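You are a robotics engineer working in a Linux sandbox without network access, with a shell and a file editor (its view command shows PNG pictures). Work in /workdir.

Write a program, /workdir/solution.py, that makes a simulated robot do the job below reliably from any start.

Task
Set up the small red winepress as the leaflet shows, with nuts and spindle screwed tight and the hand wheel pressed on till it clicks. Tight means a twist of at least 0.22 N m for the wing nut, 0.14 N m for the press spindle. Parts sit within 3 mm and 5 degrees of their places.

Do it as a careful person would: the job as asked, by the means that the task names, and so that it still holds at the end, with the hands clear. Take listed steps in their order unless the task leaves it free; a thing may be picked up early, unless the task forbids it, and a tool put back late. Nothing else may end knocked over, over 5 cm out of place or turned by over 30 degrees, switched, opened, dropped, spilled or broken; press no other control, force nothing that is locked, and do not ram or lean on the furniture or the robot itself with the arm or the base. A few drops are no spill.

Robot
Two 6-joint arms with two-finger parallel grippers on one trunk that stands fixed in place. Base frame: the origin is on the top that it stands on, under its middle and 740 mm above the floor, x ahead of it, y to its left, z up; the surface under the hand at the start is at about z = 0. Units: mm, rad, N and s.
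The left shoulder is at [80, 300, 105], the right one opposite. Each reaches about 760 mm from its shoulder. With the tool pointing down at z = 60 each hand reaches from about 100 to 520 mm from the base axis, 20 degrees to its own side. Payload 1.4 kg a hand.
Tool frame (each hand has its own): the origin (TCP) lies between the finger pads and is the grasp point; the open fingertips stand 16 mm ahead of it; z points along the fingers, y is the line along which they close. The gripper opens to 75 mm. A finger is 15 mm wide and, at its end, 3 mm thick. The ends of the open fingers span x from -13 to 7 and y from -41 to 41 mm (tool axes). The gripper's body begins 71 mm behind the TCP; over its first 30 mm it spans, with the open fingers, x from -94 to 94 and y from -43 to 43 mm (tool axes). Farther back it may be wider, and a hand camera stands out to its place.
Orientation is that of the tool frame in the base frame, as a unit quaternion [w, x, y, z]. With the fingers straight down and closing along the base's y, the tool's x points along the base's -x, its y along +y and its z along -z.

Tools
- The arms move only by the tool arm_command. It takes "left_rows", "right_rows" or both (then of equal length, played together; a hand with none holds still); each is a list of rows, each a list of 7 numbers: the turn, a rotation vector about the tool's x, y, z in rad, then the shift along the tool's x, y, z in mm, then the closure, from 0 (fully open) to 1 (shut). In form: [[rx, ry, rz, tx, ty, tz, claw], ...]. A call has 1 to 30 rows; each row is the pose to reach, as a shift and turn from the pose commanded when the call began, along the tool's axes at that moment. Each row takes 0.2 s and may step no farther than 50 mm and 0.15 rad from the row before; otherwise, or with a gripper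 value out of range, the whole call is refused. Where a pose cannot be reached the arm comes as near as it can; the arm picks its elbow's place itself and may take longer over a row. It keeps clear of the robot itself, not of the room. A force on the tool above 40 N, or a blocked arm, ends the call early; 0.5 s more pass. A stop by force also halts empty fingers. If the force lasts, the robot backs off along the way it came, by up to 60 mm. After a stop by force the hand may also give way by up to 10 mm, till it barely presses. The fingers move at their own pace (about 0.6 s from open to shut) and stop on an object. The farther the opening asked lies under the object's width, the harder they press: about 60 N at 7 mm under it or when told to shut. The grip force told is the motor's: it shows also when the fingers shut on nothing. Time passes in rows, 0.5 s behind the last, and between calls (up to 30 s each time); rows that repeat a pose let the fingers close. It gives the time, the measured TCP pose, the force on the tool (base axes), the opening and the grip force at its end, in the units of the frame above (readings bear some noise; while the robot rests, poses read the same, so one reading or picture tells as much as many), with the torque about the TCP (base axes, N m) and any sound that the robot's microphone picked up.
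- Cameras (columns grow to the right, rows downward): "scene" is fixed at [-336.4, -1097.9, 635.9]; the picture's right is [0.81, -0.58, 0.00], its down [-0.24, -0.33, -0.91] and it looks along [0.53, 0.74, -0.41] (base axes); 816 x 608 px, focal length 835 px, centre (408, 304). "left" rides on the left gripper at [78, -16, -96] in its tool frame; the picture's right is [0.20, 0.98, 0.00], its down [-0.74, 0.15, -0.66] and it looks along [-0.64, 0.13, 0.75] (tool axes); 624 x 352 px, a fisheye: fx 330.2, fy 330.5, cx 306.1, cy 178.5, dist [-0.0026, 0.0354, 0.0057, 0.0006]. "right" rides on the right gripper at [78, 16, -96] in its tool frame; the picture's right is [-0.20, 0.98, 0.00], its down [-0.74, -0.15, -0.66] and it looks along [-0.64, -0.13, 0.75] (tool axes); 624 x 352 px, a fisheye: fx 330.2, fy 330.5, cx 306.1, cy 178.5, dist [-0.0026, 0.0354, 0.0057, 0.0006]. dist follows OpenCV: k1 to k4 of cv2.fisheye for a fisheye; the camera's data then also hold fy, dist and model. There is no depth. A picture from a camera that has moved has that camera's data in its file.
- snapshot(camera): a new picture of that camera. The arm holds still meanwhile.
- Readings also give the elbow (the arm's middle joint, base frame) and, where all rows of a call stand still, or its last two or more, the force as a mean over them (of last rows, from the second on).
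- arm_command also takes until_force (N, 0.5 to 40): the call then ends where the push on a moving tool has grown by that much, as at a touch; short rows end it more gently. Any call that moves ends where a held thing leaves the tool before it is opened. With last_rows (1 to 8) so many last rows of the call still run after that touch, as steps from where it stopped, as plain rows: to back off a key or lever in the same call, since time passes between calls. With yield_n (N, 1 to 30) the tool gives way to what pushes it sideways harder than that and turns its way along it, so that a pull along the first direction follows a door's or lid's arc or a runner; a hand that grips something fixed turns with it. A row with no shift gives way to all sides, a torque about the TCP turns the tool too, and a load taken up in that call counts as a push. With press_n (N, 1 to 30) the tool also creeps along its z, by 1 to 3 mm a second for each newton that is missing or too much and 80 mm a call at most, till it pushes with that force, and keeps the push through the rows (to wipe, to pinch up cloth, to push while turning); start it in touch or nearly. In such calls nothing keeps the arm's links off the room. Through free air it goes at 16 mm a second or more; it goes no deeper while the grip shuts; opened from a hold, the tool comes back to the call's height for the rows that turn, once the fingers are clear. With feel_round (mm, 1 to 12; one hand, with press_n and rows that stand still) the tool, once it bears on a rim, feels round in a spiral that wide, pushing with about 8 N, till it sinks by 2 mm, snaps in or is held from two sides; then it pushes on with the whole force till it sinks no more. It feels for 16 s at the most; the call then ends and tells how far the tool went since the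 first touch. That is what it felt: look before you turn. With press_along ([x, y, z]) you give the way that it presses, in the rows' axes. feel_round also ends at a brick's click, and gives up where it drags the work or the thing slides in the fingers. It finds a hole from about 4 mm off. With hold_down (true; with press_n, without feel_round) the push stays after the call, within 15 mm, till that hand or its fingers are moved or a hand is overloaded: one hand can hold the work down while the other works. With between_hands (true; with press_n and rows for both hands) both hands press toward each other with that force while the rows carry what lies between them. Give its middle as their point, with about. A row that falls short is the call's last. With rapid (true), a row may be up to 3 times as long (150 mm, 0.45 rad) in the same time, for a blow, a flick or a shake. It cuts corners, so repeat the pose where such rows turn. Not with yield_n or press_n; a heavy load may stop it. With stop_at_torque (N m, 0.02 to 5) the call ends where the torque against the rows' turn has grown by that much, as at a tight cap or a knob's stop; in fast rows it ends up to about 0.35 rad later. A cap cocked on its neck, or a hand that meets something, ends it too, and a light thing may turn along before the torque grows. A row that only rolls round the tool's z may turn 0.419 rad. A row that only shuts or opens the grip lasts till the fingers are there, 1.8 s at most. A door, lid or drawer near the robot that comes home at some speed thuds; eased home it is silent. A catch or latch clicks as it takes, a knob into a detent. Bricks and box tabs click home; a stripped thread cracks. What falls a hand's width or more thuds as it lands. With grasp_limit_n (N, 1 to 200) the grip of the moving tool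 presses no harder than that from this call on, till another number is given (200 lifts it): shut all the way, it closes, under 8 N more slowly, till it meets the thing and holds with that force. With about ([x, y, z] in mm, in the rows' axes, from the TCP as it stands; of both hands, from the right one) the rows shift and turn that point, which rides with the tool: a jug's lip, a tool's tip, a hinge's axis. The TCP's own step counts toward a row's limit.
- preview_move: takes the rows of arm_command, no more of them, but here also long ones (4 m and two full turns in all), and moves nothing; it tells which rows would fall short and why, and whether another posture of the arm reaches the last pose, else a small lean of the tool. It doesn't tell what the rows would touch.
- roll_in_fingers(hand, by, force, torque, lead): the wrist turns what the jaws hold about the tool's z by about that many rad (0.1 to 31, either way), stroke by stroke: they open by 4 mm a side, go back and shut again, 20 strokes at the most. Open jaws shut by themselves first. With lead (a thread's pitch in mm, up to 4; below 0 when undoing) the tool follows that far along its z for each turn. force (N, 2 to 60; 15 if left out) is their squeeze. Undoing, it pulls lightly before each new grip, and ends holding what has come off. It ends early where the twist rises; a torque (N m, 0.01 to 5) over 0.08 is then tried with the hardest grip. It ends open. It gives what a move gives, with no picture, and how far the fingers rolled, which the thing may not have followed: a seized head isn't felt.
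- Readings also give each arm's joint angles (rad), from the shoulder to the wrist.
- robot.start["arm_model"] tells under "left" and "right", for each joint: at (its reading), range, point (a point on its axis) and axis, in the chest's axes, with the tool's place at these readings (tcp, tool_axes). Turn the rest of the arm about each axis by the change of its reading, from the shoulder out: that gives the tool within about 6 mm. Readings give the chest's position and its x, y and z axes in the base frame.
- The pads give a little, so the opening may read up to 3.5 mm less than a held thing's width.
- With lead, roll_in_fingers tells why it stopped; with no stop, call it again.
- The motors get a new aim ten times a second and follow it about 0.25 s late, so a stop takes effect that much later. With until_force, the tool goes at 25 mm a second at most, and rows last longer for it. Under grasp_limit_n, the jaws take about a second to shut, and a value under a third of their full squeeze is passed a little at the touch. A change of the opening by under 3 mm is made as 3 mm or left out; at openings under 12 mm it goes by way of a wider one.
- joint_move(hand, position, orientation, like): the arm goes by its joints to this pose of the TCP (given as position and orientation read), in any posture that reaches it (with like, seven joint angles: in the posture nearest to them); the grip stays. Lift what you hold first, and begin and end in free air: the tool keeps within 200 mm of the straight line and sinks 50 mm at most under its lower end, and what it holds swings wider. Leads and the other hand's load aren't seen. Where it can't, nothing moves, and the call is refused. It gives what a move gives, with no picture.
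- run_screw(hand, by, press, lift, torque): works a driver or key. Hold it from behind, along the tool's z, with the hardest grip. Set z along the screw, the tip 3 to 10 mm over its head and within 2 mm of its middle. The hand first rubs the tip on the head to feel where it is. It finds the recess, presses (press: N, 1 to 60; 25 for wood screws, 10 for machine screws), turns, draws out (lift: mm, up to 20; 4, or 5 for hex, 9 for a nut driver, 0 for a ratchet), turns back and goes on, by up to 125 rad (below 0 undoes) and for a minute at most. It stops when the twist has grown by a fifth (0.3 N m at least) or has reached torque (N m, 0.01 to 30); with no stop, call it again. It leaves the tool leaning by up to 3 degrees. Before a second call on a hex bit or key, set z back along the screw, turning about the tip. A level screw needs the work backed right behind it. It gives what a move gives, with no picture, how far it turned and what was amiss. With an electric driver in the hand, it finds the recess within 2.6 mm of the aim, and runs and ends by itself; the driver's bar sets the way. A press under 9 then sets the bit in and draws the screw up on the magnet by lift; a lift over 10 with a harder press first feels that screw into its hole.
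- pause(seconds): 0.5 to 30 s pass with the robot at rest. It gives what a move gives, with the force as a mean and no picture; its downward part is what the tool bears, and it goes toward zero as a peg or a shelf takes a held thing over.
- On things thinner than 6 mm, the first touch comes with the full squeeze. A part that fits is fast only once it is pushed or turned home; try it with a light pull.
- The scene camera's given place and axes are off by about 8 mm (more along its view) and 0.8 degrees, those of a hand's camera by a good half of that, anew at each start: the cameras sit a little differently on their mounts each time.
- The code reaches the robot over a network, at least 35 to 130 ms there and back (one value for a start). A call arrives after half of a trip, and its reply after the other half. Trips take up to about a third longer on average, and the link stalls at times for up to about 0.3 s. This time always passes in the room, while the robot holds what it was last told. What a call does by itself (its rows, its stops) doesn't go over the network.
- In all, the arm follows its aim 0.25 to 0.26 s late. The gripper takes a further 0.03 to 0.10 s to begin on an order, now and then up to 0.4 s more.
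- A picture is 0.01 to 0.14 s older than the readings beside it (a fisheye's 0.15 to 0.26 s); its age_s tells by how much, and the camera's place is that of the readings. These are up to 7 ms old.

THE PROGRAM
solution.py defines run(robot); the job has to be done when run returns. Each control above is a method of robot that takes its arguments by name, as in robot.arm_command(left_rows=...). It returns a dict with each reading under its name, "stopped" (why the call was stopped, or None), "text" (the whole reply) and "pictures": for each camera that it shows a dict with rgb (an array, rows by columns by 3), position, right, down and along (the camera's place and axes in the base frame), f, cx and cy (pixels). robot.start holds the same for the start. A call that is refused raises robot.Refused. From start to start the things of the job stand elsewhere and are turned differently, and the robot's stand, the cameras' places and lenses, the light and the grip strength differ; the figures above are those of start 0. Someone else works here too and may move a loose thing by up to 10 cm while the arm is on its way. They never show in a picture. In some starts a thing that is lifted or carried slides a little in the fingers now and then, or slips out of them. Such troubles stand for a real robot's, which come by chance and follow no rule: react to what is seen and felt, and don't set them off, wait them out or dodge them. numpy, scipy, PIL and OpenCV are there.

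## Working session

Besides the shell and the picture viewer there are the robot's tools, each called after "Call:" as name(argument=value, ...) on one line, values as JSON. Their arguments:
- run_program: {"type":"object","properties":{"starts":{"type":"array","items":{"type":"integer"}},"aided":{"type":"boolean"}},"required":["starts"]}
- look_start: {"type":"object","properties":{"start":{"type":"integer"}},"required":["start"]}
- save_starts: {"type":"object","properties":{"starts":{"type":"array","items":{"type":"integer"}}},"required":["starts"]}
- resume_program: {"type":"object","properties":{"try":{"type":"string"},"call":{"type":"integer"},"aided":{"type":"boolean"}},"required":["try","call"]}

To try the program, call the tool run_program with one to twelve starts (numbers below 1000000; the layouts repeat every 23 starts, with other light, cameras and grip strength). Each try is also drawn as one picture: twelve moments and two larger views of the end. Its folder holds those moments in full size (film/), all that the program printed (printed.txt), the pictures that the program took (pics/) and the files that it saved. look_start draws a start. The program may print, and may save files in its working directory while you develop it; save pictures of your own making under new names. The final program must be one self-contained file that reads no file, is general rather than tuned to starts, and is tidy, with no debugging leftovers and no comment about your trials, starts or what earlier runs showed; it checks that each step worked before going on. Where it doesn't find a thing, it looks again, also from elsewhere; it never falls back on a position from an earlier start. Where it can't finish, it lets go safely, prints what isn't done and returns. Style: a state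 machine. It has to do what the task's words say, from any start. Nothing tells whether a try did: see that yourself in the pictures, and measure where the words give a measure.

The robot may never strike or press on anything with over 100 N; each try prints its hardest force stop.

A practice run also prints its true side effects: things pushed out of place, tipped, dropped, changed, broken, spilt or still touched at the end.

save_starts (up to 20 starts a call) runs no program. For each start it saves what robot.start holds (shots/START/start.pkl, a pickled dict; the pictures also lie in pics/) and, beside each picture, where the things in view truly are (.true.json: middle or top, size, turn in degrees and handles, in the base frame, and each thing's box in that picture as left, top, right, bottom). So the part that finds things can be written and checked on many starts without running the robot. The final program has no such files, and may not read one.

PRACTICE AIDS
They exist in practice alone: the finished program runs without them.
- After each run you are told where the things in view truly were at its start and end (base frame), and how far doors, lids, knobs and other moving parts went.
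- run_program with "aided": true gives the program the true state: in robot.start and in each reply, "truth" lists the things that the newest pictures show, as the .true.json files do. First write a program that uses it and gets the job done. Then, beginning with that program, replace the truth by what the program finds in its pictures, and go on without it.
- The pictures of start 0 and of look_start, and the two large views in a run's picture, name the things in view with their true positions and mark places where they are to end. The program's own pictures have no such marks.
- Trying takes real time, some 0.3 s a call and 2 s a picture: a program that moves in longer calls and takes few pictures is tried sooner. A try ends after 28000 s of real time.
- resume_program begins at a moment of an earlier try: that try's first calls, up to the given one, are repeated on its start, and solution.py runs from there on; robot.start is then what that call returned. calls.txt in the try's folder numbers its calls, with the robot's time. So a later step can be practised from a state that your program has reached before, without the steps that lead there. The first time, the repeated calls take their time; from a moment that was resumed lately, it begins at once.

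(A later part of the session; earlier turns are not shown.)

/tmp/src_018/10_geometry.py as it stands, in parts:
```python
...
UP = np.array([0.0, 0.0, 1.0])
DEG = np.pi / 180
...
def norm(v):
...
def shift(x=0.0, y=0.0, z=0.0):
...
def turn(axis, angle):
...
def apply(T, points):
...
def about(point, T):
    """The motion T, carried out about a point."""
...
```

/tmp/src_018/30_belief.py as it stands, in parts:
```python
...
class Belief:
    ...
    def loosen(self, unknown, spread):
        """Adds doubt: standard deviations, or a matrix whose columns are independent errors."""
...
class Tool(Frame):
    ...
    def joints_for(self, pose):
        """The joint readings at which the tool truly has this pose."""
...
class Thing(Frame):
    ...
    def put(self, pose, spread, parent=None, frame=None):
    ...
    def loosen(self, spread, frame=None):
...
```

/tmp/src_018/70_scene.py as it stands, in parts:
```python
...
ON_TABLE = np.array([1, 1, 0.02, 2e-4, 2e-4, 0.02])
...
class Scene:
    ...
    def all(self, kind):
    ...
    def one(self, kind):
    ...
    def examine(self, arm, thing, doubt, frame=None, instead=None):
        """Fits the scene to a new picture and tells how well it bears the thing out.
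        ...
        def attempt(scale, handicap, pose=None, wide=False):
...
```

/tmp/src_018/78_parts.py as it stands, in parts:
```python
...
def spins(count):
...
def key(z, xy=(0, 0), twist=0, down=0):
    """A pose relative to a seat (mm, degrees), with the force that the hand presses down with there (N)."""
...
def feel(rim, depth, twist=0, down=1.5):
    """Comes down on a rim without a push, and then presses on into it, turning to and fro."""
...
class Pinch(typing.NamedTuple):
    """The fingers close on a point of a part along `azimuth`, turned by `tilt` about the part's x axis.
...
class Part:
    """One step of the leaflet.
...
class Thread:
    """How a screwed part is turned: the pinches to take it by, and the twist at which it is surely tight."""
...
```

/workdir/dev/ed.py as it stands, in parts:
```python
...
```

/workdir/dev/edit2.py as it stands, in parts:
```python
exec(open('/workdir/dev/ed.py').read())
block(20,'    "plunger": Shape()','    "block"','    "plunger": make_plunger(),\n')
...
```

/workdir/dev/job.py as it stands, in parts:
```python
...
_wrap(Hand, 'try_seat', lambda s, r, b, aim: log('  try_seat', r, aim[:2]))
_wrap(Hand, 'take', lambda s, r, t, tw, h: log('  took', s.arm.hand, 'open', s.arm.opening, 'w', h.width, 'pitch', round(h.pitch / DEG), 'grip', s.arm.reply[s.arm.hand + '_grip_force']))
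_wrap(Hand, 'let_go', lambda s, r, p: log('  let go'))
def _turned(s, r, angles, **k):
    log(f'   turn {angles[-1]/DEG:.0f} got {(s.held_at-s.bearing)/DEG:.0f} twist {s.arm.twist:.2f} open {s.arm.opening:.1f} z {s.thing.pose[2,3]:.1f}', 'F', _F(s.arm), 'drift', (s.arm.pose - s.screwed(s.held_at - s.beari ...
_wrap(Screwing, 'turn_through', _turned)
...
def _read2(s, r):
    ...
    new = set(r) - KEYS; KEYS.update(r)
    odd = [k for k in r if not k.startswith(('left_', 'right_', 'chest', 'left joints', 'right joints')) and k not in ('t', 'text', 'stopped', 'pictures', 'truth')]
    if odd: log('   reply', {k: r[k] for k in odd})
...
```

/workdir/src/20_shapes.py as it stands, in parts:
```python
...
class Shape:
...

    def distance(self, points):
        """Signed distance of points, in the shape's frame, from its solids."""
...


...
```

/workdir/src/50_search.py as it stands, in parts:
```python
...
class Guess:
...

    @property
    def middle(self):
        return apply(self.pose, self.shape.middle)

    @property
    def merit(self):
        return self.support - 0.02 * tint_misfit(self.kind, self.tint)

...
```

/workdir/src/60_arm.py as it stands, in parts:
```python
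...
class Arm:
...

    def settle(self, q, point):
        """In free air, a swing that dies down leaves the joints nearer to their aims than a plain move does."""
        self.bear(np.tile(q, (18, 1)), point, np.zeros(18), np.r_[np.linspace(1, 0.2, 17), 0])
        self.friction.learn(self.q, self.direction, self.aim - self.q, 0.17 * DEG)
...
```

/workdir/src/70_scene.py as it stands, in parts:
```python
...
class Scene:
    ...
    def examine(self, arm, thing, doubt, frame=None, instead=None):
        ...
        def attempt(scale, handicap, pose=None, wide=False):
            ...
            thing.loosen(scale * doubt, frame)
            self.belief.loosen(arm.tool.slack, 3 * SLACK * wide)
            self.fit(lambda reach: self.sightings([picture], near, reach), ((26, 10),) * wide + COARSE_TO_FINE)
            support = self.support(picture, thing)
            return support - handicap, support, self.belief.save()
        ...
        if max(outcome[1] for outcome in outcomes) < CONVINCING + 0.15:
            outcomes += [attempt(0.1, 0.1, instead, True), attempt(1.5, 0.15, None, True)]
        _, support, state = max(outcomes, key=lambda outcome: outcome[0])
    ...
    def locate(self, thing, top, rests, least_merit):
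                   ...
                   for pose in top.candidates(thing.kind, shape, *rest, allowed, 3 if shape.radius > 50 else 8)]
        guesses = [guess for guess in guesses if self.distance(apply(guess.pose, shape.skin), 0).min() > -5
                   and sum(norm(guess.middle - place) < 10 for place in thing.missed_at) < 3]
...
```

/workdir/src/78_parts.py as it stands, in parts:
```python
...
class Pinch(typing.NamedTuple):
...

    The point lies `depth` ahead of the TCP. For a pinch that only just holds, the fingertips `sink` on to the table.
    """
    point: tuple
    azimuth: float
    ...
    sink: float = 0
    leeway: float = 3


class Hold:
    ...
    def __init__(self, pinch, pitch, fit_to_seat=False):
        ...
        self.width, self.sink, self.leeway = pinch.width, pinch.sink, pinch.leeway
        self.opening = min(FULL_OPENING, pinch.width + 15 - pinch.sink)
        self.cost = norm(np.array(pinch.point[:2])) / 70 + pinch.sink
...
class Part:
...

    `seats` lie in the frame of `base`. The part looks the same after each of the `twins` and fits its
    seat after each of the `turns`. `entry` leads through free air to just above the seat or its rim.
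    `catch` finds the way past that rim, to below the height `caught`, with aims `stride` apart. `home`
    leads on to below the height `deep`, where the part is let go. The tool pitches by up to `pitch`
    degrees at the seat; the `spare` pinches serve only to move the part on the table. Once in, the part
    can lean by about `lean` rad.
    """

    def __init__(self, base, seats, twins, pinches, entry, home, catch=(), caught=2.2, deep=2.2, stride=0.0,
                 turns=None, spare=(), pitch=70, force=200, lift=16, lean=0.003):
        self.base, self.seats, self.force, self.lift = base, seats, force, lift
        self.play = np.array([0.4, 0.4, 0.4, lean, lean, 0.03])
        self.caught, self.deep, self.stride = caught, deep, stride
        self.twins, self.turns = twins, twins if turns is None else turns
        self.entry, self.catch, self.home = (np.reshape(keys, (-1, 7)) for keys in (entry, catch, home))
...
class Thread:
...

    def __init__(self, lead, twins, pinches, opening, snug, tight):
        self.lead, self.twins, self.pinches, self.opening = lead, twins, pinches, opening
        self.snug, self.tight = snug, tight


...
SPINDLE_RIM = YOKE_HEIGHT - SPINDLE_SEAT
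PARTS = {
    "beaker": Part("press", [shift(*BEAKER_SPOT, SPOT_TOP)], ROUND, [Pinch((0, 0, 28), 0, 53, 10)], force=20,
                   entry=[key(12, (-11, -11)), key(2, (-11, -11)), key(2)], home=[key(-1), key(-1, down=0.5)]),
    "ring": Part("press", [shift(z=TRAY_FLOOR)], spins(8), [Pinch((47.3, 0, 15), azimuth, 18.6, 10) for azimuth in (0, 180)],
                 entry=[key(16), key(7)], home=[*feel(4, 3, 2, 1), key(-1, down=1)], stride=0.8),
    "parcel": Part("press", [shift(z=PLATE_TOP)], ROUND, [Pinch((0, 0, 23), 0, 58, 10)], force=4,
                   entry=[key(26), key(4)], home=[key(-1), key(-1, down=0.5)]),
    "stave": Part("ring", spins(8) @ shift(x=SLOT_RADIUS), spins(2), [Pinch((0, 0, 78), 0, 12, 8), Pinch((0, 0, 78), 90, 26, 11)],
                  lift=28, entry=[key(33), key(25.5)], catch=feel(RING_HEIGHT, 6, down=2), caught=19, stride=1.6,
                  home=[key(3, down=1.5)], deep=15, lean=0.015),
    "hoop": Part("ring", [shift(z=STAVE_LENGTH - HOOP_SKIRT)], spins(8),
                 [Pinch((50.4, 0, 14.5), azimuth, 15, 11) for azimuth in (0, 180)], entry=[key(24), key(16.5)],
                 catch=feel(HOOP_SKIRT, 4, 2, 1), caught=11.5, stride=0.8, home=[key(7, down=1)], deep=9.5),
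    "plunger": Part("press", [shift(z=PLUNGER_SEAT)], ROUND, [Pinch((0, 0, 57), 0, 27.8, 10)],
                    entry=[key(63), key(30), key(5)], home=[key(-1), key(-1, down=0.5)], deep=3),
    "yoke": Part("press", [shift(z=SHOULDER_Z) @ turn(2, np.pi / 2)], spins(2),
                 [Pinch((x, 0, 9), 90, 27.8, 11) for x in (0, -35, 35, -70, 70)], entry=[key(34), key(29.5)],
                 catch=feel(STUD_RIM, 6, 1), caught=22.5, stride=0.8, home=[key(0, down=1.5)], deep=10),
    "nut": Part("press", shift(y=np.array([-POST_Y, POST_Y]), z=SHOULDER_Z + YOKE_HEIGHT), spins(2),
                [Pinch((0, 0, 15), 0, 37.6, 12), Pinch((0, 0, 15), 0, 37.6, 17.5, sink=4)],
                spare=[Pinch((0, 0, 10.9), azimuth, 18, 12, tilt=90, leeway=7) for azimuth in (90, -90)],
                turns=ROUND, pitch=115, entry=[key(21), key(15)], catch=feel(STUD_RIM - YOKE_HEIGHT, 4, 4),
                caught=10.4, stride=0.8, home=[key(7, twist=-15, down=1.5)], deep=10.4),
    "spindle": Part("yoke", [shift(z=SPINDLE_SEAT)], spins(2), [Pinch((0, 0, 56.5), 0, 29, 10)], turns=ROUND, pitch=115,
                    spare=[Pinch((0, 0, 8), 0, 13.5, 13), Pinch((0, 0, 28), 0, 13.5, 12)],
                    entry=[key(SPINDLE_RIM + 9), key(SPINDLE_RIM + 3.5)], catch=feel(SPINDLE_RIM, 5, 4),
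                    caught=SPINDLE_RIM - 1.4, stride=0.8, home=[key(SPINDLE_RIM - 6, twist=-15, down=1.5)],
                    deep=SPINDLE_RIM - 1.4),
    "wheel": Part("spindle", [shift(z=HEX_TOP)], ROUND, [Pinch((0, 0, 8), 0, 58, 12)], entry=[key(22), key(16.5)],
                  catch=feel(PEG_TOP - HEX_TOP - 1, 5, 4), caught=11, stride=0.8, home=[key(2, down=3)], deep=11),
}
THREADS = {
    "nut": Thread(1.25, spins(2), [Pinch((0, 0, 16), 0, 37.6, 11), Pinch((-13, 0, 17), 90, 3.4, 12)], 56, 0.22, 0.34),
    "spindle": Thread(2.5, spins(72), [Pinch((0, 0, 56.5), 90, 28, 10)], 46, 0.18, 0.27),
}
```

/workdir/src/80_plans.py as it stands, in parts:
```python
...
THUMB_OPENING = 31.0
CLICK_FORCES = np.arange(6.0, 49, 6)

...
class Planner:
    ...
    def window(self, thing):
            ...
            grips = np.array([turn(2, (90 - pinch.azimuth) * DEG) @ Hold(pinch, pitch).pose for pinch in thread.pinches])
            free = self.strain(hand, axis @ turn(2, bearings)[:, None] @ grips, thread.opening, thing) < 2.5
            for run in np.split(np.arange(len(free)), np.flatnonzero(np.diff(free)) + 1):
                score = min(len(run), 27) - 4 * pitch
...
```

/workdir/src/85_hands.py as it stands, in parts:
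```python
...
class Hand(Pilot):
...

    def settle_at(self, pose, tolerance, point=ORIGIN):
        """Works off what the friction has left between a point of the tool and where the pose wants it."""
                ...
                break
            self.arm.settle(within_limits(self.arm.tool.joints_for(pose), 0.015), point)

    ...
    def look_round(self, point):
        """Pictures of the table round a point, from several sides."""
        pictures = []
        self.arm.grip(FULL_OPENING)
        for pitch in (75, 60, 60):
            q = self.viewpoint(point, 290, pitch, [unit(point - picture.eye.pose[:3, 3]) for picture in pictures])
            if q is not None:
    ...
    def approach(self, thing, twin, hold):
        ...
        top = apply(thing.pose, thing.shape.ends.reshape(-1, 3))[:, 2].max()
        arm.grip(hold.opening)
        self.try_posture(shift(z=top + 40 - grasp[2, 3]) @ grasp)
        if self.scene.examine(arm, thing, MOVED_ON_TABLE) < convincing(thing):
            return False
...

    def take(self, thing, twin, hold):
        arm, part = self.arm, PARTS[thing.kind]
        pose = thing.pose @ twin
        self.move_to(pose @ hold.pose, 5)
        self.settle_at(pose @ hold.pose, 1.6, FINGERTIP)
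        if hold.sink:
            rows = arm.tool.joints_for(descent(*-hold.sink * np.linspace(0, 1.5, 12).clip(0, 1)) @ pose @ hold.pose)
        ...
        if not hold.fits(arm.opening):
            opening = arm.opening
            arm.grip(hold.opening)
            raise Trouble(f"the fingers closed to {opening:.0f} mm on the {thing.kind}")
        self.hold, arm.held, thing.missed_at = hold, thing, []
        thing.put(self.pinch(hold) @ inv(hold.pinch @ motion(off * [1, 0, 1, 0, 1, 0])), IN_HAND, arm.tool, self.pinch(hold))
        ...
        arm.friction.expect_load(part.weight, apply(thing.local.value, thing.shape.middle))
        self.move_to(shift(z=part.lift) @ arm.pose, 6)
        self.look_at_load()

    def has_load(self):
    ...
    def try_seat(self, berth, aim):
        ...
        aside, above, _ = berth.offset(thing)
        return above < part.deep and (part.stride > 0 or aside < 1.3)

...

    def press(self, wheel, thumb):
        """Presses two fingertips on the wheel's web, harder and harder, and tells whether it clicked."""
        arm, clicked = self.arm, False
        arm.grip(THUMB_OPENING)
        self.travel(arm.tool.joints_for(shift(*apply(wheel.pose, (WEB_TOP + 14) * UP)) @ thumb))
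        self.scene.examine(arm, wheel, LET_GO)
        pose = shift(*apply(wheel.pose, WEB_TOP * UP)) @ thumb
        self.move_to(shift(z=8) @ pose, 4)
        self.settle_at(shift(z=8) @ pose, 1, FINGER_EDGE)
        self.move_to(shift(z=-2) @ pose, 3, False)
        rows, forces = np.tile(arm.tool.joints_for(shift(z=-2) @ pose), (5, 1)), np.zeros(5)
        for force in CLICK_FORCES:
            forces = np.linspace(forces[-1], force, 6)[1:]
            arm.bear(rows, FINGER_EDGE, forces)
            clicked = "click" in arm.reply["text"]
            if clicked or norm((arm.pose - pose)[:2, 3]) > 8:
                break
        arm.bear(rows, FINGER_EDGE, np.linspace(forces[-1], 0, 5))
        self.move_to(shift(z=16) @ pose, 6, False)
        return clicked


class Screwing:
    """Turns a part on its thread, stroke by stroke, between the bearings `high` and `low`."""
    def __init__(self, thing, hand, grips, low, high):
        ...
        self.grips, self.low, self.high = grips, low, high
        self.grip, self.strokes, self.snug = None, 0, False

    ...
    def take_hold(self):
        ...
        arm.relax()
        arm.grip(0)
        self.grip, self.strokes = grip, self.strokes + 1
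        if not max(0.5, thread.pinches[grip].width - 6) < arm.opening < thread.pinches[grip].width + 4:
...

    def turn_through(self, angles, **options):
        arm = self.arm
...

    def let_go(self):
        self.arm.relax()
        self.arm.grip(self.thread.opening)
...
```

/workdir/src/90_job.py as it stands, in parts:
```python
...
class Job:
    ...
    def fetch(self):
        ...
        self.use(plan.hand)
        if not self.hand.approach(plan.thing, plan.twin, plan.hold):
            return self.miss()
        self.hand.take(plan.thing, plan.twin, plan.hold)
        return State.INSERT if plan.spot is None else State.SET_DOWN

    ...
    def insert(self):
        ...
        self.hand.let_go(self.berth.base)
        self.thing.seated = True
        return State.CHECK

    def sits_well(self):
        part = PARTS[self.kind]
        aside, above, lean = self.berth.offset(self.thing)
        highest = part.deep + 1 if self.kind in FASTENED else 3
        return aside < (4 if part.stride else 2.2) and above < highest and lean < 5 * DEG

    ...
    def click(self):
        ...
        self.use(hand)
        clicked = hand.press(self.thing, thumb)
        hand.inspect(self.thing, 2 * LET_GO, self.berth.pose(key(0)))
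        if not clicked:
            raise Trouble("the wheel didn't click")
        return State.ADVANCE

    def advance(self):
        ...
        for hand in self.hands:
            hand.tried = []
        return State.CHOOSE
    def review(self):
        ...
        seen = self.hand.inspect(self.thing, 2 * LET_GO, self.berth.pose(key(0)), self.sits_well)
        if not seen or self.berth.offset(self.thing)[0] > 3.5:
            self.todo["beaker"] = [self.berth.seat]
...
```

```bash
cd /workdir; for s in 0 1 3 7 9 13 21; do grep -v "reply {'stops" runs/018_start$s/dev.txt | grep -A1 "examine wheel" | grep sits | cut -c1-60 | head -4 | tr '\n' ' '; echo; done
cat > dev/edit3.py <<'E'
exec(open('/workdir/dev/ed.py').read())
sub(30,'''    @property
    def middle(self):''','''    @property
    def root(self):
        """The thing at the bottom of the pile that this one is in."""
        return self.parent.root if isinstance(self.parent, Thing) else self

    @property
    def middle(self):''')
sub(60,"    def settle(self, q, point):","    def settle(self, q, point, swing):")
sub(60,"np.r_[np.linspace(1, 0.2, 17), 0]","np.r_[np.linspace(swing, 0.2, 17), 0]")
sub(70,'''            self.belief.loosen(arm.tool.slack, 3 * SLACK * wide)
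''','''            self.belief.loosen(arm.tool.slack, 3 * SLACK * wide)
            thing.root.loosen(3 * ON_TABLE * (wide and thing.root is not thing))
''')
sub(70,"attempt(1.5, 0.15, None, True)","attempt(2.5, 0.15, None, True)")
block(70,"        guesses = [guess for guess in guesses if self.distance","    def distance",'''        guesses = [guess for guess in guesses if self.distance(apply(guess.pose, shape.skin), 0).min() > -5]
        merits = [guess.merit - 0.08 * sum(norm(guess.middle - place) < 10 for place in thing.missed_at) for guess in guesses]
        if max(merits, default=0) > least_merit:
            thing.put(guesses[np.argmax(merits)].pose, 2 * ON_TABLE)
            self.bench.take_in(apply(thing.pose, shape.skin))

''')
# parts
sub(78,"    leeway: float = 3\n","    leeway: float = 3\n    margin: float = 15\n")
sub(78,"pinch.width + 15 - pinch.sink","pinch.width + pinch.margin - pinch.sink")
sub(78,'''    The point lies `depth` ahead of the TCP. For a pinch that only just holds, the fingertips `sink` on to the table.
''','''    The point lies `depth` ahead of the TCP. For a pinch that only just holds, the fingertips `sink` on to the table.
    The part's `width` there may be off by `leeway`; the fingers come to it `margin` wider.
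''')
block(78,'''    `seats` lie in the frame''',"        self.twins, self.turns","""    `seats` lie in the frame of `base`. The part looks the same after each of the `twins` and fits its
    seat after each of the `turns`. `entry` leads through free air to just above the seat or its rim.
    `catch` finds the way past that rim, to below the height `caught`, with aims `stride` apart. `home`
    leads on to below the height `deep`, where the part is let go. The tool pitches by up to `pitch`
    degrees at the seat; the `spare` pinches serve only to move the part on the table. Once in, the part
    can shift by about `play` mm and lean by about `lean` rad; it has to be seen within `near` mm of its seat.
    \"\"\"

    def __init__(self, base, seats, twins, pinches, weight, entry, home, catch=(), caught=2.2, deep=2.2, stride=0.0,
                 turns=None, spare=(), pitch=70, force=200, lift=16, play=0.4, lean=0.003, near=4.0):
        self.base, self.seats, self.weight, self.force, self.lift = base, seats, weight, force, lift
        self.play, self.near = np.array([play, play, 0.4, lean, lean, 0.03]), near
        self.caught, self.deep, self.stride = caught, deep, stride
""")
sub(78,'''    def __init__(self, lead, twins, pinches, opening, snug, tight):
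        self.lead, self.twins, self.pinches, self.opening = lead, twins, pinches, opening
        self.snug, self.tight = snug, tight
''','''    def __init__(self, lead, twins, pinches, opening, force, snug, tight):
        self.lead, self.twins, self.pinches, self.opening, self.force = lead, twins, pinches, opening, force
        self.snug, self.tight = snug, tight
''')
block(78,"PARTS = {",None,'''PARTS = {
    "beaker": Part("press", [shift(*BEAKER_SPOT, SPOT_TOP)], ROUND, [Pinch((0, 0, 28), 0, 53, 10)], weight=0.9, force=20,
                   entry=[key(12, (-11, -11)), key(2, (-11, -11)), key(2)], home=[key(0)], near=1.9),
    "ring": Part("press", [shift(z=TRAY_FLOOR)], spins(8), [Pinch((47.3, 0, 15), azimuth, 18.6, 10) for azimuth in (0, 180)],
                 weight=3.7, entry=[key(16), key(7)], home=[*feel(4, 3, 2), key(-1, down=1.5)], stride=0.8),
    "parcel": Part("press", [shift(z=PLATE_TOP)], ROUND, [Pinch((0, 0, 23), 0, 58, 10)], weight=0.7, force=4,
                   entry=[key(26), key(4)], home=[key(0)], near=1.9),
    "stave": Part("ring", spins(8) @ shift(x=SLOT_RADIUS), spins(2), [Pinch((0, 0, 78), 0, 12, 8), Pinch((0, 0, 78), 90, 26, 11)],
                  weight=0.17, lift=28, entry=[key(33), key(25.5)], catch=feel(RING_HEIGHT, 6, down=2), caught=19, stride=1.6,
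                  home=[key(3, down=1.5)], deep=15, lean=0.015),
    "hoop": Part("ring", [shift(z=STAVE_LENGTH - HOOP_SKIRT)], spins(8),
                 [Pinch((50.4, 0, 14.5), azimuth, 15, 11) for azimuth in (0, 180)], weight=2.2, entry=[key(24), key(16.5)],
                 catch=feel(HOOP_SKIRT, 4, 2, 1), caught=11.5, stride=0.8, home=[key(6)], deep=9.5, play=1.2, near=2.7),
    "plunger": Part("press", [shift(z=PLUNGER_SEAT)], ROUND, [Pinch((0, 0, 57), 0, 27.8, 10)], weight=1.0,
                    entry=[key(63), key(30), key(5)], home=[key(0.5)], deep=3, near=1.9),
    "yoke": Part("press", [shift(z=SHOULDER_Z) @ turn(2, np.pi / 2)], spins(2),
                 [Pinch((x, 0, 9), 90, 27.8, 11) for x in (0, -35, 35, -70, 70)], weight=3.9, entry=[key(34), key(29.5)],
                 catch=feel(STUD_RIM, 6, 1), caught=22.5, stride=0.8, home=[key(0, down=2)], deep=10),
    "nut": Part("press", shift(y=np.array([-POST_Y, POST_Y]), z=SHOULDER_Z + YOKE_HEIGHT), spins(2),
                [Pinch((0, 0, 15), 0, 37.6, 12, margin=24), Pinch((0, 0, 15), 0, 37.6, 17.5, sink=4, margin=24)],
                spare=[Pinch((0, 0, 10.9), azimuth, 18, 12, tilt=90, leeway=7, margin=20) for azimuth in (90, -90)],
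                weight=0.2, turns=ROUND, pitch=115, entry=[key(21), key(15)], catch=feel(STUD_RIM - YOKE_HEIGHT, 4, 4),
                caught=10.4, stride=0.8, home=[key(7, twist=-15, down=1.5)], deep=10.4),
    "spindle": Part("yoke", [shift(z=SPINDLE_SEAT)], spins(2), [Pinch((0, 0, 56.5), 0, 29, 10)], turns=ROUND, pitch=115,
                    spare=[Pinch((0, 0, 8), 0, 13.5, 13), Pinch((0, 0, 28), 0, 13.5, 12)], weight=1.3,
                    entry=[key(SPINDLE_RIM + 9), key(SPINDLE_RIM + 3.5)], catch=feel(SPINDLE_RIM, 5, 4),
                    caught=SPINDLE_RIM - 1.4, stride=0.8, home=[key(SPINDLE_RIM - 6, twist=-15, down=1.5)],
                    deep=SPINDLE_RIM - 1.4),
    "wheel": Part("spindle", [shift(z=HEX_TOP)], ROUND, [Pinch((0, 0, 8), 0, 58, 12)], weight=0.7, entry=[key(22), key(16.5)],
                  catch=feel(PEG_TOP - HEX_TOP - 1, 5, 4), caught=11, stride=0.8, home=[key(2, down=3)], deep=11),
}
THREADS = {
    "nut": Thread(1.25, spins(2), [Pinch((0, 0, 16), 0, 37.6, 11), Pinch((-13, 0, 17), 90, 3.4, 12)],
                  opening=56, force=200, snug=0.22, tight=0.36),
    "spindle": Thread(2.5, spins(72), [Pinch((0, 0, 56.5), 90, 28, 10)], opening=46, force=38, snug=0.18, tight=0.32),
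}
''')
# plans
sub(80,"CLICK_FORCES = np.arange(6.0, 49, 6)","CLICK_FORCES = np.arange(10.0, 51, 5)")
sub(80,'''            free = self.strain(hand, axis @ turn(2, bearings)[:, None] @ grips, thread.opening, thing) < 2.5
''','''            poses = axis @ turn(2, bearings)[:, None] @ grips
            gearing = np.abs(np.gradient(hand.arm.tool.joints_for(poses), bearings, axis=0)).max((1, 2))
            free = (self.strain(hand, poses, thread.opening, thing) < 2.5) & (gearing < 2.2)
''')
# hands
sub(85,"def settle_at(self, pose, tolerance, point=ORIGIN):","def settle_at(self, pose, tolerance, point=ORIGIN, swing=1.0):")
sub(85,"0.015), point)","0.015), point, swing)")
sub(85,'''        pictures = []
        self.arm.grip(FULL_OPENING)
        for pitch''','''        pictures = []
        self.withdraw()
        self.arm.grip(FULL_OPENING)
        for pitch''')
sub(85,'''    def take(self, thing, twin, hold):
        arm, part = self.arm, PARTS[thing.kind]
        pose = thing.pose @ twin
''','''    def take(self, thing, twin, hold):
        """Pinches a thing and lifts it, out of its seat the way it came; tells whether the pinch was good."""
        arm, part = self.arm, PARTS[thing.kind]
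        pose, base = thing.pose @ twin, self.scene.one(part.base)
        lifts = part.entry[::-1, :3] @ base.pose[:3, :3].T if thing.parent is base else [part.lift * UP]
''')
sub(85,"1.6, FINGERTIP)","1.6, FINGERTIP, 0.75)")
sub(85,'''            opening = arm.opening
            arm.grip(hold.opening)
            raise Trouble(f"the fingers closed to {opening:.0f} mm on the {thing.kind}")
''','''            arm.grip(hold.opening)
            return False
''')
sub(85,'''        self.move_to(shift(z=part.lift) @ arm.pose, 6)
        self.look_at_load()
''','''        for lifted in shift(*np.transpose(lifts)) @ arm.pose:
            self.move_to(lifted, 6)
        self.look_at_load()
        return True
''')
sub(85,"(part.stride > 0 or aside < 1.3)","(part.stride > 0 or aside < 1.1)")
block(85,"    def press(self, wheel","class Screwing",'''    def press(self, wheel, thumb):
        """Presses two fingertips on the wheel's web, harder and harder, till it has clicked and sinks no more."""
        arm = self.arm
        arm.grip(THUMB_OPENING)
        self.travel(arm.tool.joints_for(shift(*apply(wheel.pose, (WEB_TOP + 14) * UP)) @ thumb))
        self.scene.examine(arm, wheel, LET_GO)
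        pose = shift(*apply(wheel.pose, WEB_TOP * UP)) @ thumb
        self.move_to(shift(z=8) @ pose, 4)
        self.settle_at(shift(z=8) @ pose, 1, FINGER_EDGE)
        self.move_to(shift(z=-2) @ pose, 3, False)
        rows, forces = np.tile(arm.tool.joints_for(shift(z=-2) @ pose), (5, 1)), np.zeros(5)
        for force in CLICK_FORCES:
            forces, height = np.linspace(forces[-1], force, 6)[1:], arm.pose[2, 3]
            arm.bear(rows, FINGER_EDGE, forces)
            if arm.clicked and force > 25 and height - arm.pose[2, 3] < 2 or norm((arm.pose - pose)[:2, 3]) > 8:
                break
        arm.bear(rows, FINGER_EDGE, np.linspace(forces[-1], 0, 5))
        self.move_to(shift(z=16) @ pose, 6, False)


''')
sub(85,"self.grip, self.strokes, self.snug = None, 0, False","self.grip, self.strokes, self.snug, self.mark = None, 0, False, self.thread.tight")
sub(85,"        arm.grip(0)\n","        arm.grip(0, thread.force)\n")
block(85,"    def turn_through","    def let_go(self):\n        self.arm.relax()",'''    def postures(self, angles):
        return self.arm.tool.joints_for(self.screwed(angles) @ self.held[0])

    def turn_through(self, rows, **options):
        try:
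            self.arm.send(self.arm.lead_for(np.r_[rows, rows[-1:]]), **options)
        finally:
            self.thing.put(self.screwed(self.held_at - self.bearing) @ self.held[1], ON_THREAD, self.thing.parent)

    def run_down(self):
        """A whole stroke, unless the part comes snug on the way; slower where that is to be expected."""
        to_go = self.thing.local.value[2, 3] - PARTS[self.thing.kind].seats[0][2, 3]
        rows = paced(self.postures(np.linspace(0, self.held_at - self.low, 30)), 36 if to_go > 2 else 24)
        try:
            self.turn_through(rows, stop_at_torque=self.thread.snug)
        except Trouble:
            if "torque" not in str(self.arm.reply["stopped"]):
                raise
            self.snug = True
        self.snug |= self.arm.twist > self.thread.snug

    def tighten(self):
        """Turns on in small steps, and tells whether the twist has reached its mark.

        The mark has a reserve over the twist that is asked for, part of which is given up if the grip keeps slipping.
        """
        arm, opening, twists = self.arm, self.arm.opening, [0.0]
        for angle in np.arange(self.held_at - self.bearing, self.held_at - self.low + 0.05, 4 * DEG)[1:]:
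            self.turn_through(self.postures(angle - np.array([2, 0]) * DEG))
            twists.append(arm.twist)
            if twists[-1] > self.mark * (1 if twists[-2] > 0.7 * self.mark else 1.5):
                return True
            if abs(arm.opening - opening) > 2:
                break
        if len(twists) > 1:
            self.snug = max(twists) > 0.6 * self.thread.snug
        if max(twists) > 0.7 * self.mark:
            self.mark = max(0.94 * self.mark, 0.8 * self.thread.tight)
        return False

''')
# job
sub(90,'''        if not self.hand.approach(plan.thing, plan.twin, plan.hold):
            return self.miss()
        self.hand.take(plan.thing, plan.twin, plan.hold)
''','''        if not (self.hand.approach(plan.thing, plan.twin, plan.hold) and self.hand.take(plan.thing, plan.twin, plan.hold)):
            return self.miss()
''')
sub(90,'''        self.thing.seated = True
        return State.CHECK

''','''        self.thing.seated = True
        for stave in self.scene.all("stave") if self.kind == "hoop" else ():
            stave.loosen(PARTS["stave"].play, stave.pose)
        return State.CHECK

''')
sub(90,"return aside < (4 if part.stride else 2.2) and","return aside < part.near + 0.25 * self.setbacks and")
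sub(90,'''        clicked = hand.press(self.thing, thumb)
        hand.inspect(self.thing, 2 * LET_GO, self.berth.pose(key(0)))
        if not clicked:
            raise Trouble("the wheel didn't click")
''','''        hand.press(self.thing, thumb)
        hand.inspect(self.thing, 2 * LET_GO, self.berth.pose(key(0)))
        if not any(arm.clicked for arm in self.scene.arms) or self.berth.offset(self.thing)[1] > 2.2 + self.setbacks:
            raise Trouble("the wheel hasn't clicked home")
''')
sub(90,"            hand.tried = []","            hand.tried, hand.arm.clicked = [], False")
sub(90,"self.berth.offset(self.thing)[0] > 3.5:","self.berth.offset(self.thing)[0] > 2.8:")
E
python3 dev/edit3.py; grep -n "turn_through\|_turned" dev/job.py
```

```text
[1106]   sits (0.0 -0.0 1.5 | -0.0 -0.0 -0.5) None [1123]   sits (0.0 -0.0 1.1 | 0.0 -0.0 -0.0) None [1139]   sits (0.0 0.0 0.8 | 0.0 -0.0 -0.2) None [1155]   sits (0.0 -0.0 0.8 | -0.0 -0.0 0.1) None 
[983]   sits (-0.0 0.0 1.1 | -0.0 0.0 0.0) None [1001]   sits (0.0 -0.0 0.6 | 0.0 -0.0 -0.6) None [1016]   sits (-0.0 0.0 -0.1 | -0.0 0.0 0.3) None [1035]   sits (0.0 0.0 0.1 | -0.0 0.0 0.2) None 
[939]   sits (-0.0 0.0 1.9 | -0.0 0.0 0.4) None [956]   sits (0.0 -0.0 0.6 | 0.0 0.0 -0.4) None [972]   sits (-0.0 0.0 0.5 | 0.0 0.0 -0.6) None [990]   sits (0.0 0.0 0.6 | -0.0 -0.0 0.1) None 
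[1006]   sits (0.0 -0.0 2.1 | -0.0 -0.0 -0.6) None [1022]   sits (0.0 0.0 1.5 | 0.0 0.0 -1.4) None [1038]   sits (-0.0 -0.0 0.9 | 0.0 -0.0 -1.4) None [1053]   sits (0.0 0.0 0.9 | -0.0 0.0 -2.3) None 
[1135]   sits (-0.0 0.0 1.8 | -0.0 0.0 0.3) None [1153]   sits (-0.0 0.0 1.1 | -0.0 -0.0 0.5) None [1171]   sits (0.0 -0.0 1.0 | -0.0 0.0 1.2) None [1188]   sits (-0.0 0.0 0.9 | 0.0 0.0 1.7) None 
[921]   sits (0.0 -0.0 1.6 | -0.0 0.0 0.0) None [937]   sits (-0.0 -0.0 0.6 | -0.0 -0.0 -0.7) None [955]   sits (-0.0 0.0 0.2 | -0.0 0.0 -1.6) None [973]   sits (0.0 0.0 0.3 | 0.0 0.0 -2.1) None 
[1024]   sits (0.0 0.0 1.6 | 0.0 -0.0 -0.3) None [1040]   sits (0.0 0.0 1.2 | 0.0 -0.0 0.3) None [1057]   sits (-0.0 -0.0 0.7 | 0.0 -0.0 0.9) None [1074]   sits (0.0 0.0 0.7 | -0.0 -0.0 1.4) None 
16:def _turned(s, r, angles, **k):
18:_wrap(Screwing, 'turn_through', _turned)
```

```bash
cd /workdir; export OMP_NUM_THREADS=1 OPENBLAS_NUM_THREADS=1
cat > dev/edit4.py <<'E'
exec(open('/workdir/dev/ed.py').read())
block(85,'        """A whole stroke, unless','        try:\n            self.turn_through(rows, stop','''        """A whole stroke, unless the part comes snug on the way."""
        rows = paced(self.postures(np.linspace(0, self.held_at - self.low, 30)), 33)
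''')
E
python3 dev/edit4.py
python3 - <<'E'
s=open('/workdir/dev/job.py').read()
s=s.replace("log(f'   turn {angles[-1]/DEG:.0f} got","log(f'   turn rows {len(angles)} got")
s=s.replace("log('  took', s.arm.hand,","log('  took', r, s.arm.hand,")
s=s.replace("if k not in ('t', 'text', 'stopped', 'pictures', 'truth')","XX") if 0 else s
s=s.replace("('t', 'text', 'stopped', 'pictures', 'truth')","('t', 'text', 'stopped', 'pictures', 'truth', 'stops so far')")
open('/workdir/dev/job.py','w').write(s)
E
cat dev/keep.py; cat > dev/y6.py <<'E'
exec(open('/workdir/dev/load.py').read())
import re
for s in (0,1,3,7,9,13,21):
    run=f'018_start{s}'; txt=open(f'runs/{run}/dev.txt').read()
    for f in sorted(glob.glob(f'runs/{run}/ck/*.pkl')):
        job,state,n,_=restore(f,None)
        if state is not State.GRIP_THREAD: continue
        for t in job.scene.things: t.shape=SHAPES[t.kind]
        hand,grips,lo,hi=job.planner.window(job.thing)
        b=np.linspace(lo,hi,20); q=hand.arm.tool.joints_for(shift(*job.thing.pose[:3,3])@turn(2,b)[:,None]@grips)
        print(s,job.kind,hand.arm.hand,'window',round((hi-lo)/DEG),'pitch',round(np.degrees(np.arccos(-grips[0,2,2]))),'gear',np.abs(np.gradient(q,b,axis=0)).max().round(2), 'rows',len(paced(q[:,0],33)))
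E
python3 dev/y6.py
```

```text
import pickle, io
def _names():
    g = globals(); m = {id(v): ('g', k) for k, v in g.items() if isinstance(v, (type, Shape))}
    m.update({id(v): ('s', k) for k, v in SHAPES.items()})
    m.update({id(v): ('p', k) for k, v in g.get('PARTS', {}).items()}); return m
def save(obj, path):
    m = _names()
    class P(pickle.Pickler):
        def persistent_id(s, o):
            if type(o).__name__ in ('Recorder', 'Replay', 'Fake') : return ('r', 0)
            return m.get(id(o))
    with open(path, 'wb') as f: P(f).dump(obj)
def restore(path, robot=None):
    class U(pickle.Unpickler):
        def persistent_load(s, p): return robot if p[0] == 'r' else {'g': globals(), 's': SHAPES, 'p': globals().get('PARTS')}[p[0]][p[1]]
    with open(path, 'rb') as f: return U(f).load()
0 nut right window 120 pitch 30 gear 1.2 rows 24
0 nut right window 120 pitch 35 gear 1.23 rows 24
0 spindle right window 120 pitch 45 gear 1.41 rows 25
1 nut left window 125 pitch 40 gear 1.35 rows 25
1 nut left window 120 pitch 35 gear 1.27 rows 24
1 spindle left window 120 pitch 45 gear 1.44 rows 25
3 nut right window 120 pitch 25 gear 1.16 rows 24
3 nut right window 130 pitch 35 gear 1.26 rows 26
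3 spindle right window 120 pitch 40 gear 1.33 rows 24
7 nut right window 120 pitch 35 gear 1.26 rows 24
7 nut right window 120 pitch 40 gear 1.31 rows 24
7 spindle right window 120 pitch 45 gear 1.41 rows 25
9 nut right window 110 pitch 30 gear 1.22 rows 23
9 nut left window 130 pitch 45 gear 1.45 rows 26
9 spindle right window 120 pitch 45 gear 1.44 rows 25
13 nut left window 130 pitch 45 gear 1.46 rows 26
13 nut left window 120 pitch 30 gear 1.2 rows 24
13 spindle left window 120 pitch 45 gear 1.45 rows 25
21 nut right window 120 pitch 25 gear 1.14 rows 24
21 nut right window 130 pitch 40 gear 1.34 rows 26
21 spindle right window 120 pitch 40 gear 1.32 rows 24
```

```bash
cd /workdir; export OMP_NUM_THREADS=1 OPENBLAS_NUM_THREADS=1
cat > dev/edit5.py <<'E'
exec(open('/workdir/dev/ed.py').read())
block(70,"        guesses = [guess for guess in guesses if self.distance","    def distance",'''        guesses = [guess for guess in guesses if self.distance(apply(guess.pose, shape.skin), 0).min() > -5]

        def merit(guess):
            return guess.merit - 0.08 * sum(norm(guess.middle - place) < 10 for place in thing.missed_at)

        best = max(guesses, key=merit, default=None)
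        if best and merit(best) > least_merit:
            reverse = Guess(thing.kind, shape, about(best.middle, turn(2, np.pi)) @ best.pose, top.pictures, screens)
            thing.put(max(best, reverse, key=merit).pose, 2 * ON_TABLE)
            self.bench.take_in(apply(thing.pose, shape.skin))

''')
E
python3 dev/edit5.py
cat >> dev/job.py <<'E'
# drops on purpose, to practise the recovery
DROPS = [tuple(d) for d in CFG.get('drops', {}).get(str(START), [])]; COUNT = {}
_insert = Hand.insert
def _insert2(s, berth):
    arm = s.arm; kind = arm.held.kind; COUNT[kind] = COUNT.get(kind, 0) + 1
    d = [d for d in DROPS if d[0] == kind and d[1] == COUNT[kind]]
    if not d: return _insert(s, berth)
    robot = arm.robot
    class Dropper:
        Refused = robot.Refused
        def __getattr__(_, n): return getattr(robot, n)
        def arm_command(_, **k):
            rows = k[arm.hand + '_rows']
            if len(rows) < 14: return robot.arm_command(**k)
            rows = rows[:min(d[0][2], len(rows) - 6) + 2]
            for r in rows[-3:]: r[6] = 0.0
            arm.robot = robot; arm.read(robot.arm_command(**{arm.hand + '_rows': rows})); arm.forget_aim(); arm.grip(0)
            raise Trouble('dropped on purpose')
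    arm.robot = Dropper()
    try: _insert(s, berth)
    finally: arm.robot = robot
Hand.insert = _insert2
_locate = Scene.locate
def _locate2(s, thing, top, rests, least):
    _locate(s, thing, top, rests, least)
    if len(rests) > 1 or thing.missed_at: log(' locate', thing.kind, thing.found, thing.middle, 'z axis', thing.pose[:3, 2], truth(thing.kind, thing.middle))
Scene.locate = _locate2
E
cat dev/t17.py; cat dev/t18.py
```

```text
exec(open('/workdir/dev/load.py').read())
_loc=Scene.locate;_G=Guess.__init__;ALL=[]
def gi(s,*a): _G(s,*a);ALL.append(s)
Guess.__init__=gi
def loc(s,t,top,rests,m):
    ALL.clear();_loc(s,t,top,rests,m);r=t.known;s.top=top
    L=sorted(ALL,key=lambda g:-g.merit);LOG.append(f"{t.kind[:4]} {L[0].merit:.2f}/{max([g.merit for g in L if norm(g.middle-L[0].middle)>25]+[-1]):.2f}"+('' if r else ' MISSING'));return r
Scene.locate=loc
for run in sys.argv[1:]:
    LOG=[];r=Replay(run);sc=Scene(r);t0=time.time();sc.take_stock();top=sc.top;del sc.top
    print(run,f'{time.time()-t0:.0f}s',', '.join(LOG))
    tot=np.zeros(top.grid.shape[:2]+(4,),np.float32)+1e-3
    for p,w,c,wt in top.layers(0): tot[w]+=np.dstack([c*wt[...,None]**3,wt**3])
    im=np.uint8((tot[...,:3]/tot[...,3:]).clip(0,255));im[np.abs(sc.bench.inset(top.grid))<1.2]=(255,0,255);im=im[::-1,::-1,::-1].copy()
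    px=lambda P:(int((AREA[1,1]-P[1])/2),int((AREA[1,0]-P[0])/2))
    for t in sc.things:
        if t.known:
            for a,b in apply(t.pose,t.shape.ends.reshape(-1,3)).reshape(-1,2,3): cv2.line(im,px(a),px(b),(0,200,0),1)
    cv2.imwrite(f'/tmp/top_{run}.png',im); save(sc,f'/workdir/v/{run}.scene')
exec(open('/workdir/dev/load.py').read())
for run in sys.argv[1:]:
    sc=restore(f'/workdir/v/{run}.scene');pil=[Hand(sc,a) for a in sc.arms];pl=Planner(sc,pil);out=[];t0=time.time()
    for kind,part in PARTS.items():
        seats=list(part.seats)
        while seats:
            things=[t for t in sc.all(kind) if not t.seated];seat=seats.pop(pl.hardest(things[0],seats))
            for it in range(4):
                t1=time.time();p=pl.plan(things,seat)
                if p is None:
                    t=things[0];d=pl.drag(t);out.append(f'{kind[:4]} NONE(end {len(pl.endings(things[0],seat))})'+(f' drag {d[0].arm.hand[0]} {norm(d[2]):.0f} p{np.arccos(-d[1][2,2])/DEG:.0f}' if d else ' NODRAG'))
                    if not d: break
                    t.put(shift(*d[2])@t.pose,ON_TABLE);continue
                t=p.thing;out.append(f'{kind[:2]} {p.hand.arm.hand[0]}{p.hold.pitch/DEG:.0f}{"w" if p.hold.width==26 else ""} {p.cost:.1f}'+('' if p.spot is None else '>>')+(f' ({time.time()-t1:.0f}s)' if time.time()-t1>5 else ''))
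                if p.spot is None: break
                t.put(p.spot,ON_TABLE)
            b=sc.one(part.base)
            if kind in THREADS:
                t.put(b.pose@seat@shift(z=part.course[-1,2]),ON_TABLE,b);w=pl.window(t);out.append(f'WIN {w[0].arm.hand[0]} p{np.arccos(-w[1][0][2,2])/DEG:.0f} {(w[3]-w[2])/DEG:.0f}')
            t.put(b.pose@seat,ON_TABLE,b);t.seated=True
    h,T=pl.thumb(t);web=apply(t.pose,WEB_TOP*UP);q=h.arm.tool.joints_for(shift(*web)@T);bend=give(h.arm.tool.frames(q),FINGER_EDGE)
    out.append(f'THUMB {h.arm.hand[0]} p{np.arccos(-T[2,2])/DEG:.0f} az{heading(T[:,2])/DEG:.0f} F{(CLICK_FORCES*(joint_room(q+CLICK_FORCES[:,None]*bend)>0.01)).max()} {bend*30}')
    print(run,f'{time.time()-t0:.0f}s',sc.press.pose[:2,3],', '.join(out),flush=True)
```

```bash
cd /workdir && ls && wc -l src/*.py && cat build.sh && cat dev/cfg.json && ls runs | tail -20
```

```text
__pycache__
build.sh
cases
dev
pics
runs
sheet.py
shots
solution.py
src
start0
v
   163 src/10_geometry.py
   246 src/20_shapes.py
   160 src/30_belief.py
   238 src/40_vision.py
   249 src/50_search.py
   191 src/60_arm.py
   216 src/70_scene.py
   138 src/75_paths.py
   148 src/78_parts.py
   239 src/80_plans.py
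   326 src/85_hands.py
   268 src/90_job.py
  2582 total
#!/bin/bash
# ./build.sh            -> final program ; ./build.sh dev/x.py ... -> with dev tails
cd /workdir
out=${OUT:-solution.py}
: > $out
first=1
for f in src/*.py "$@"; do
  [ $first = 1 ] || printf '\n\n' >> $out
  first=0
  cat $f >> $out
done
python3 -m py_compile $out && wc -l $out
{"patience": 6, "resume": {}}
014_start2
014_start21
014_start40
014_start6
015_start0
015_start2
015_start21
015_start6
016_start21
017_start2
017_start21
017_start6
018_start0
018_start1
018_start13
018_start21
018_start3
018_start5
018_start7
018_start9
```

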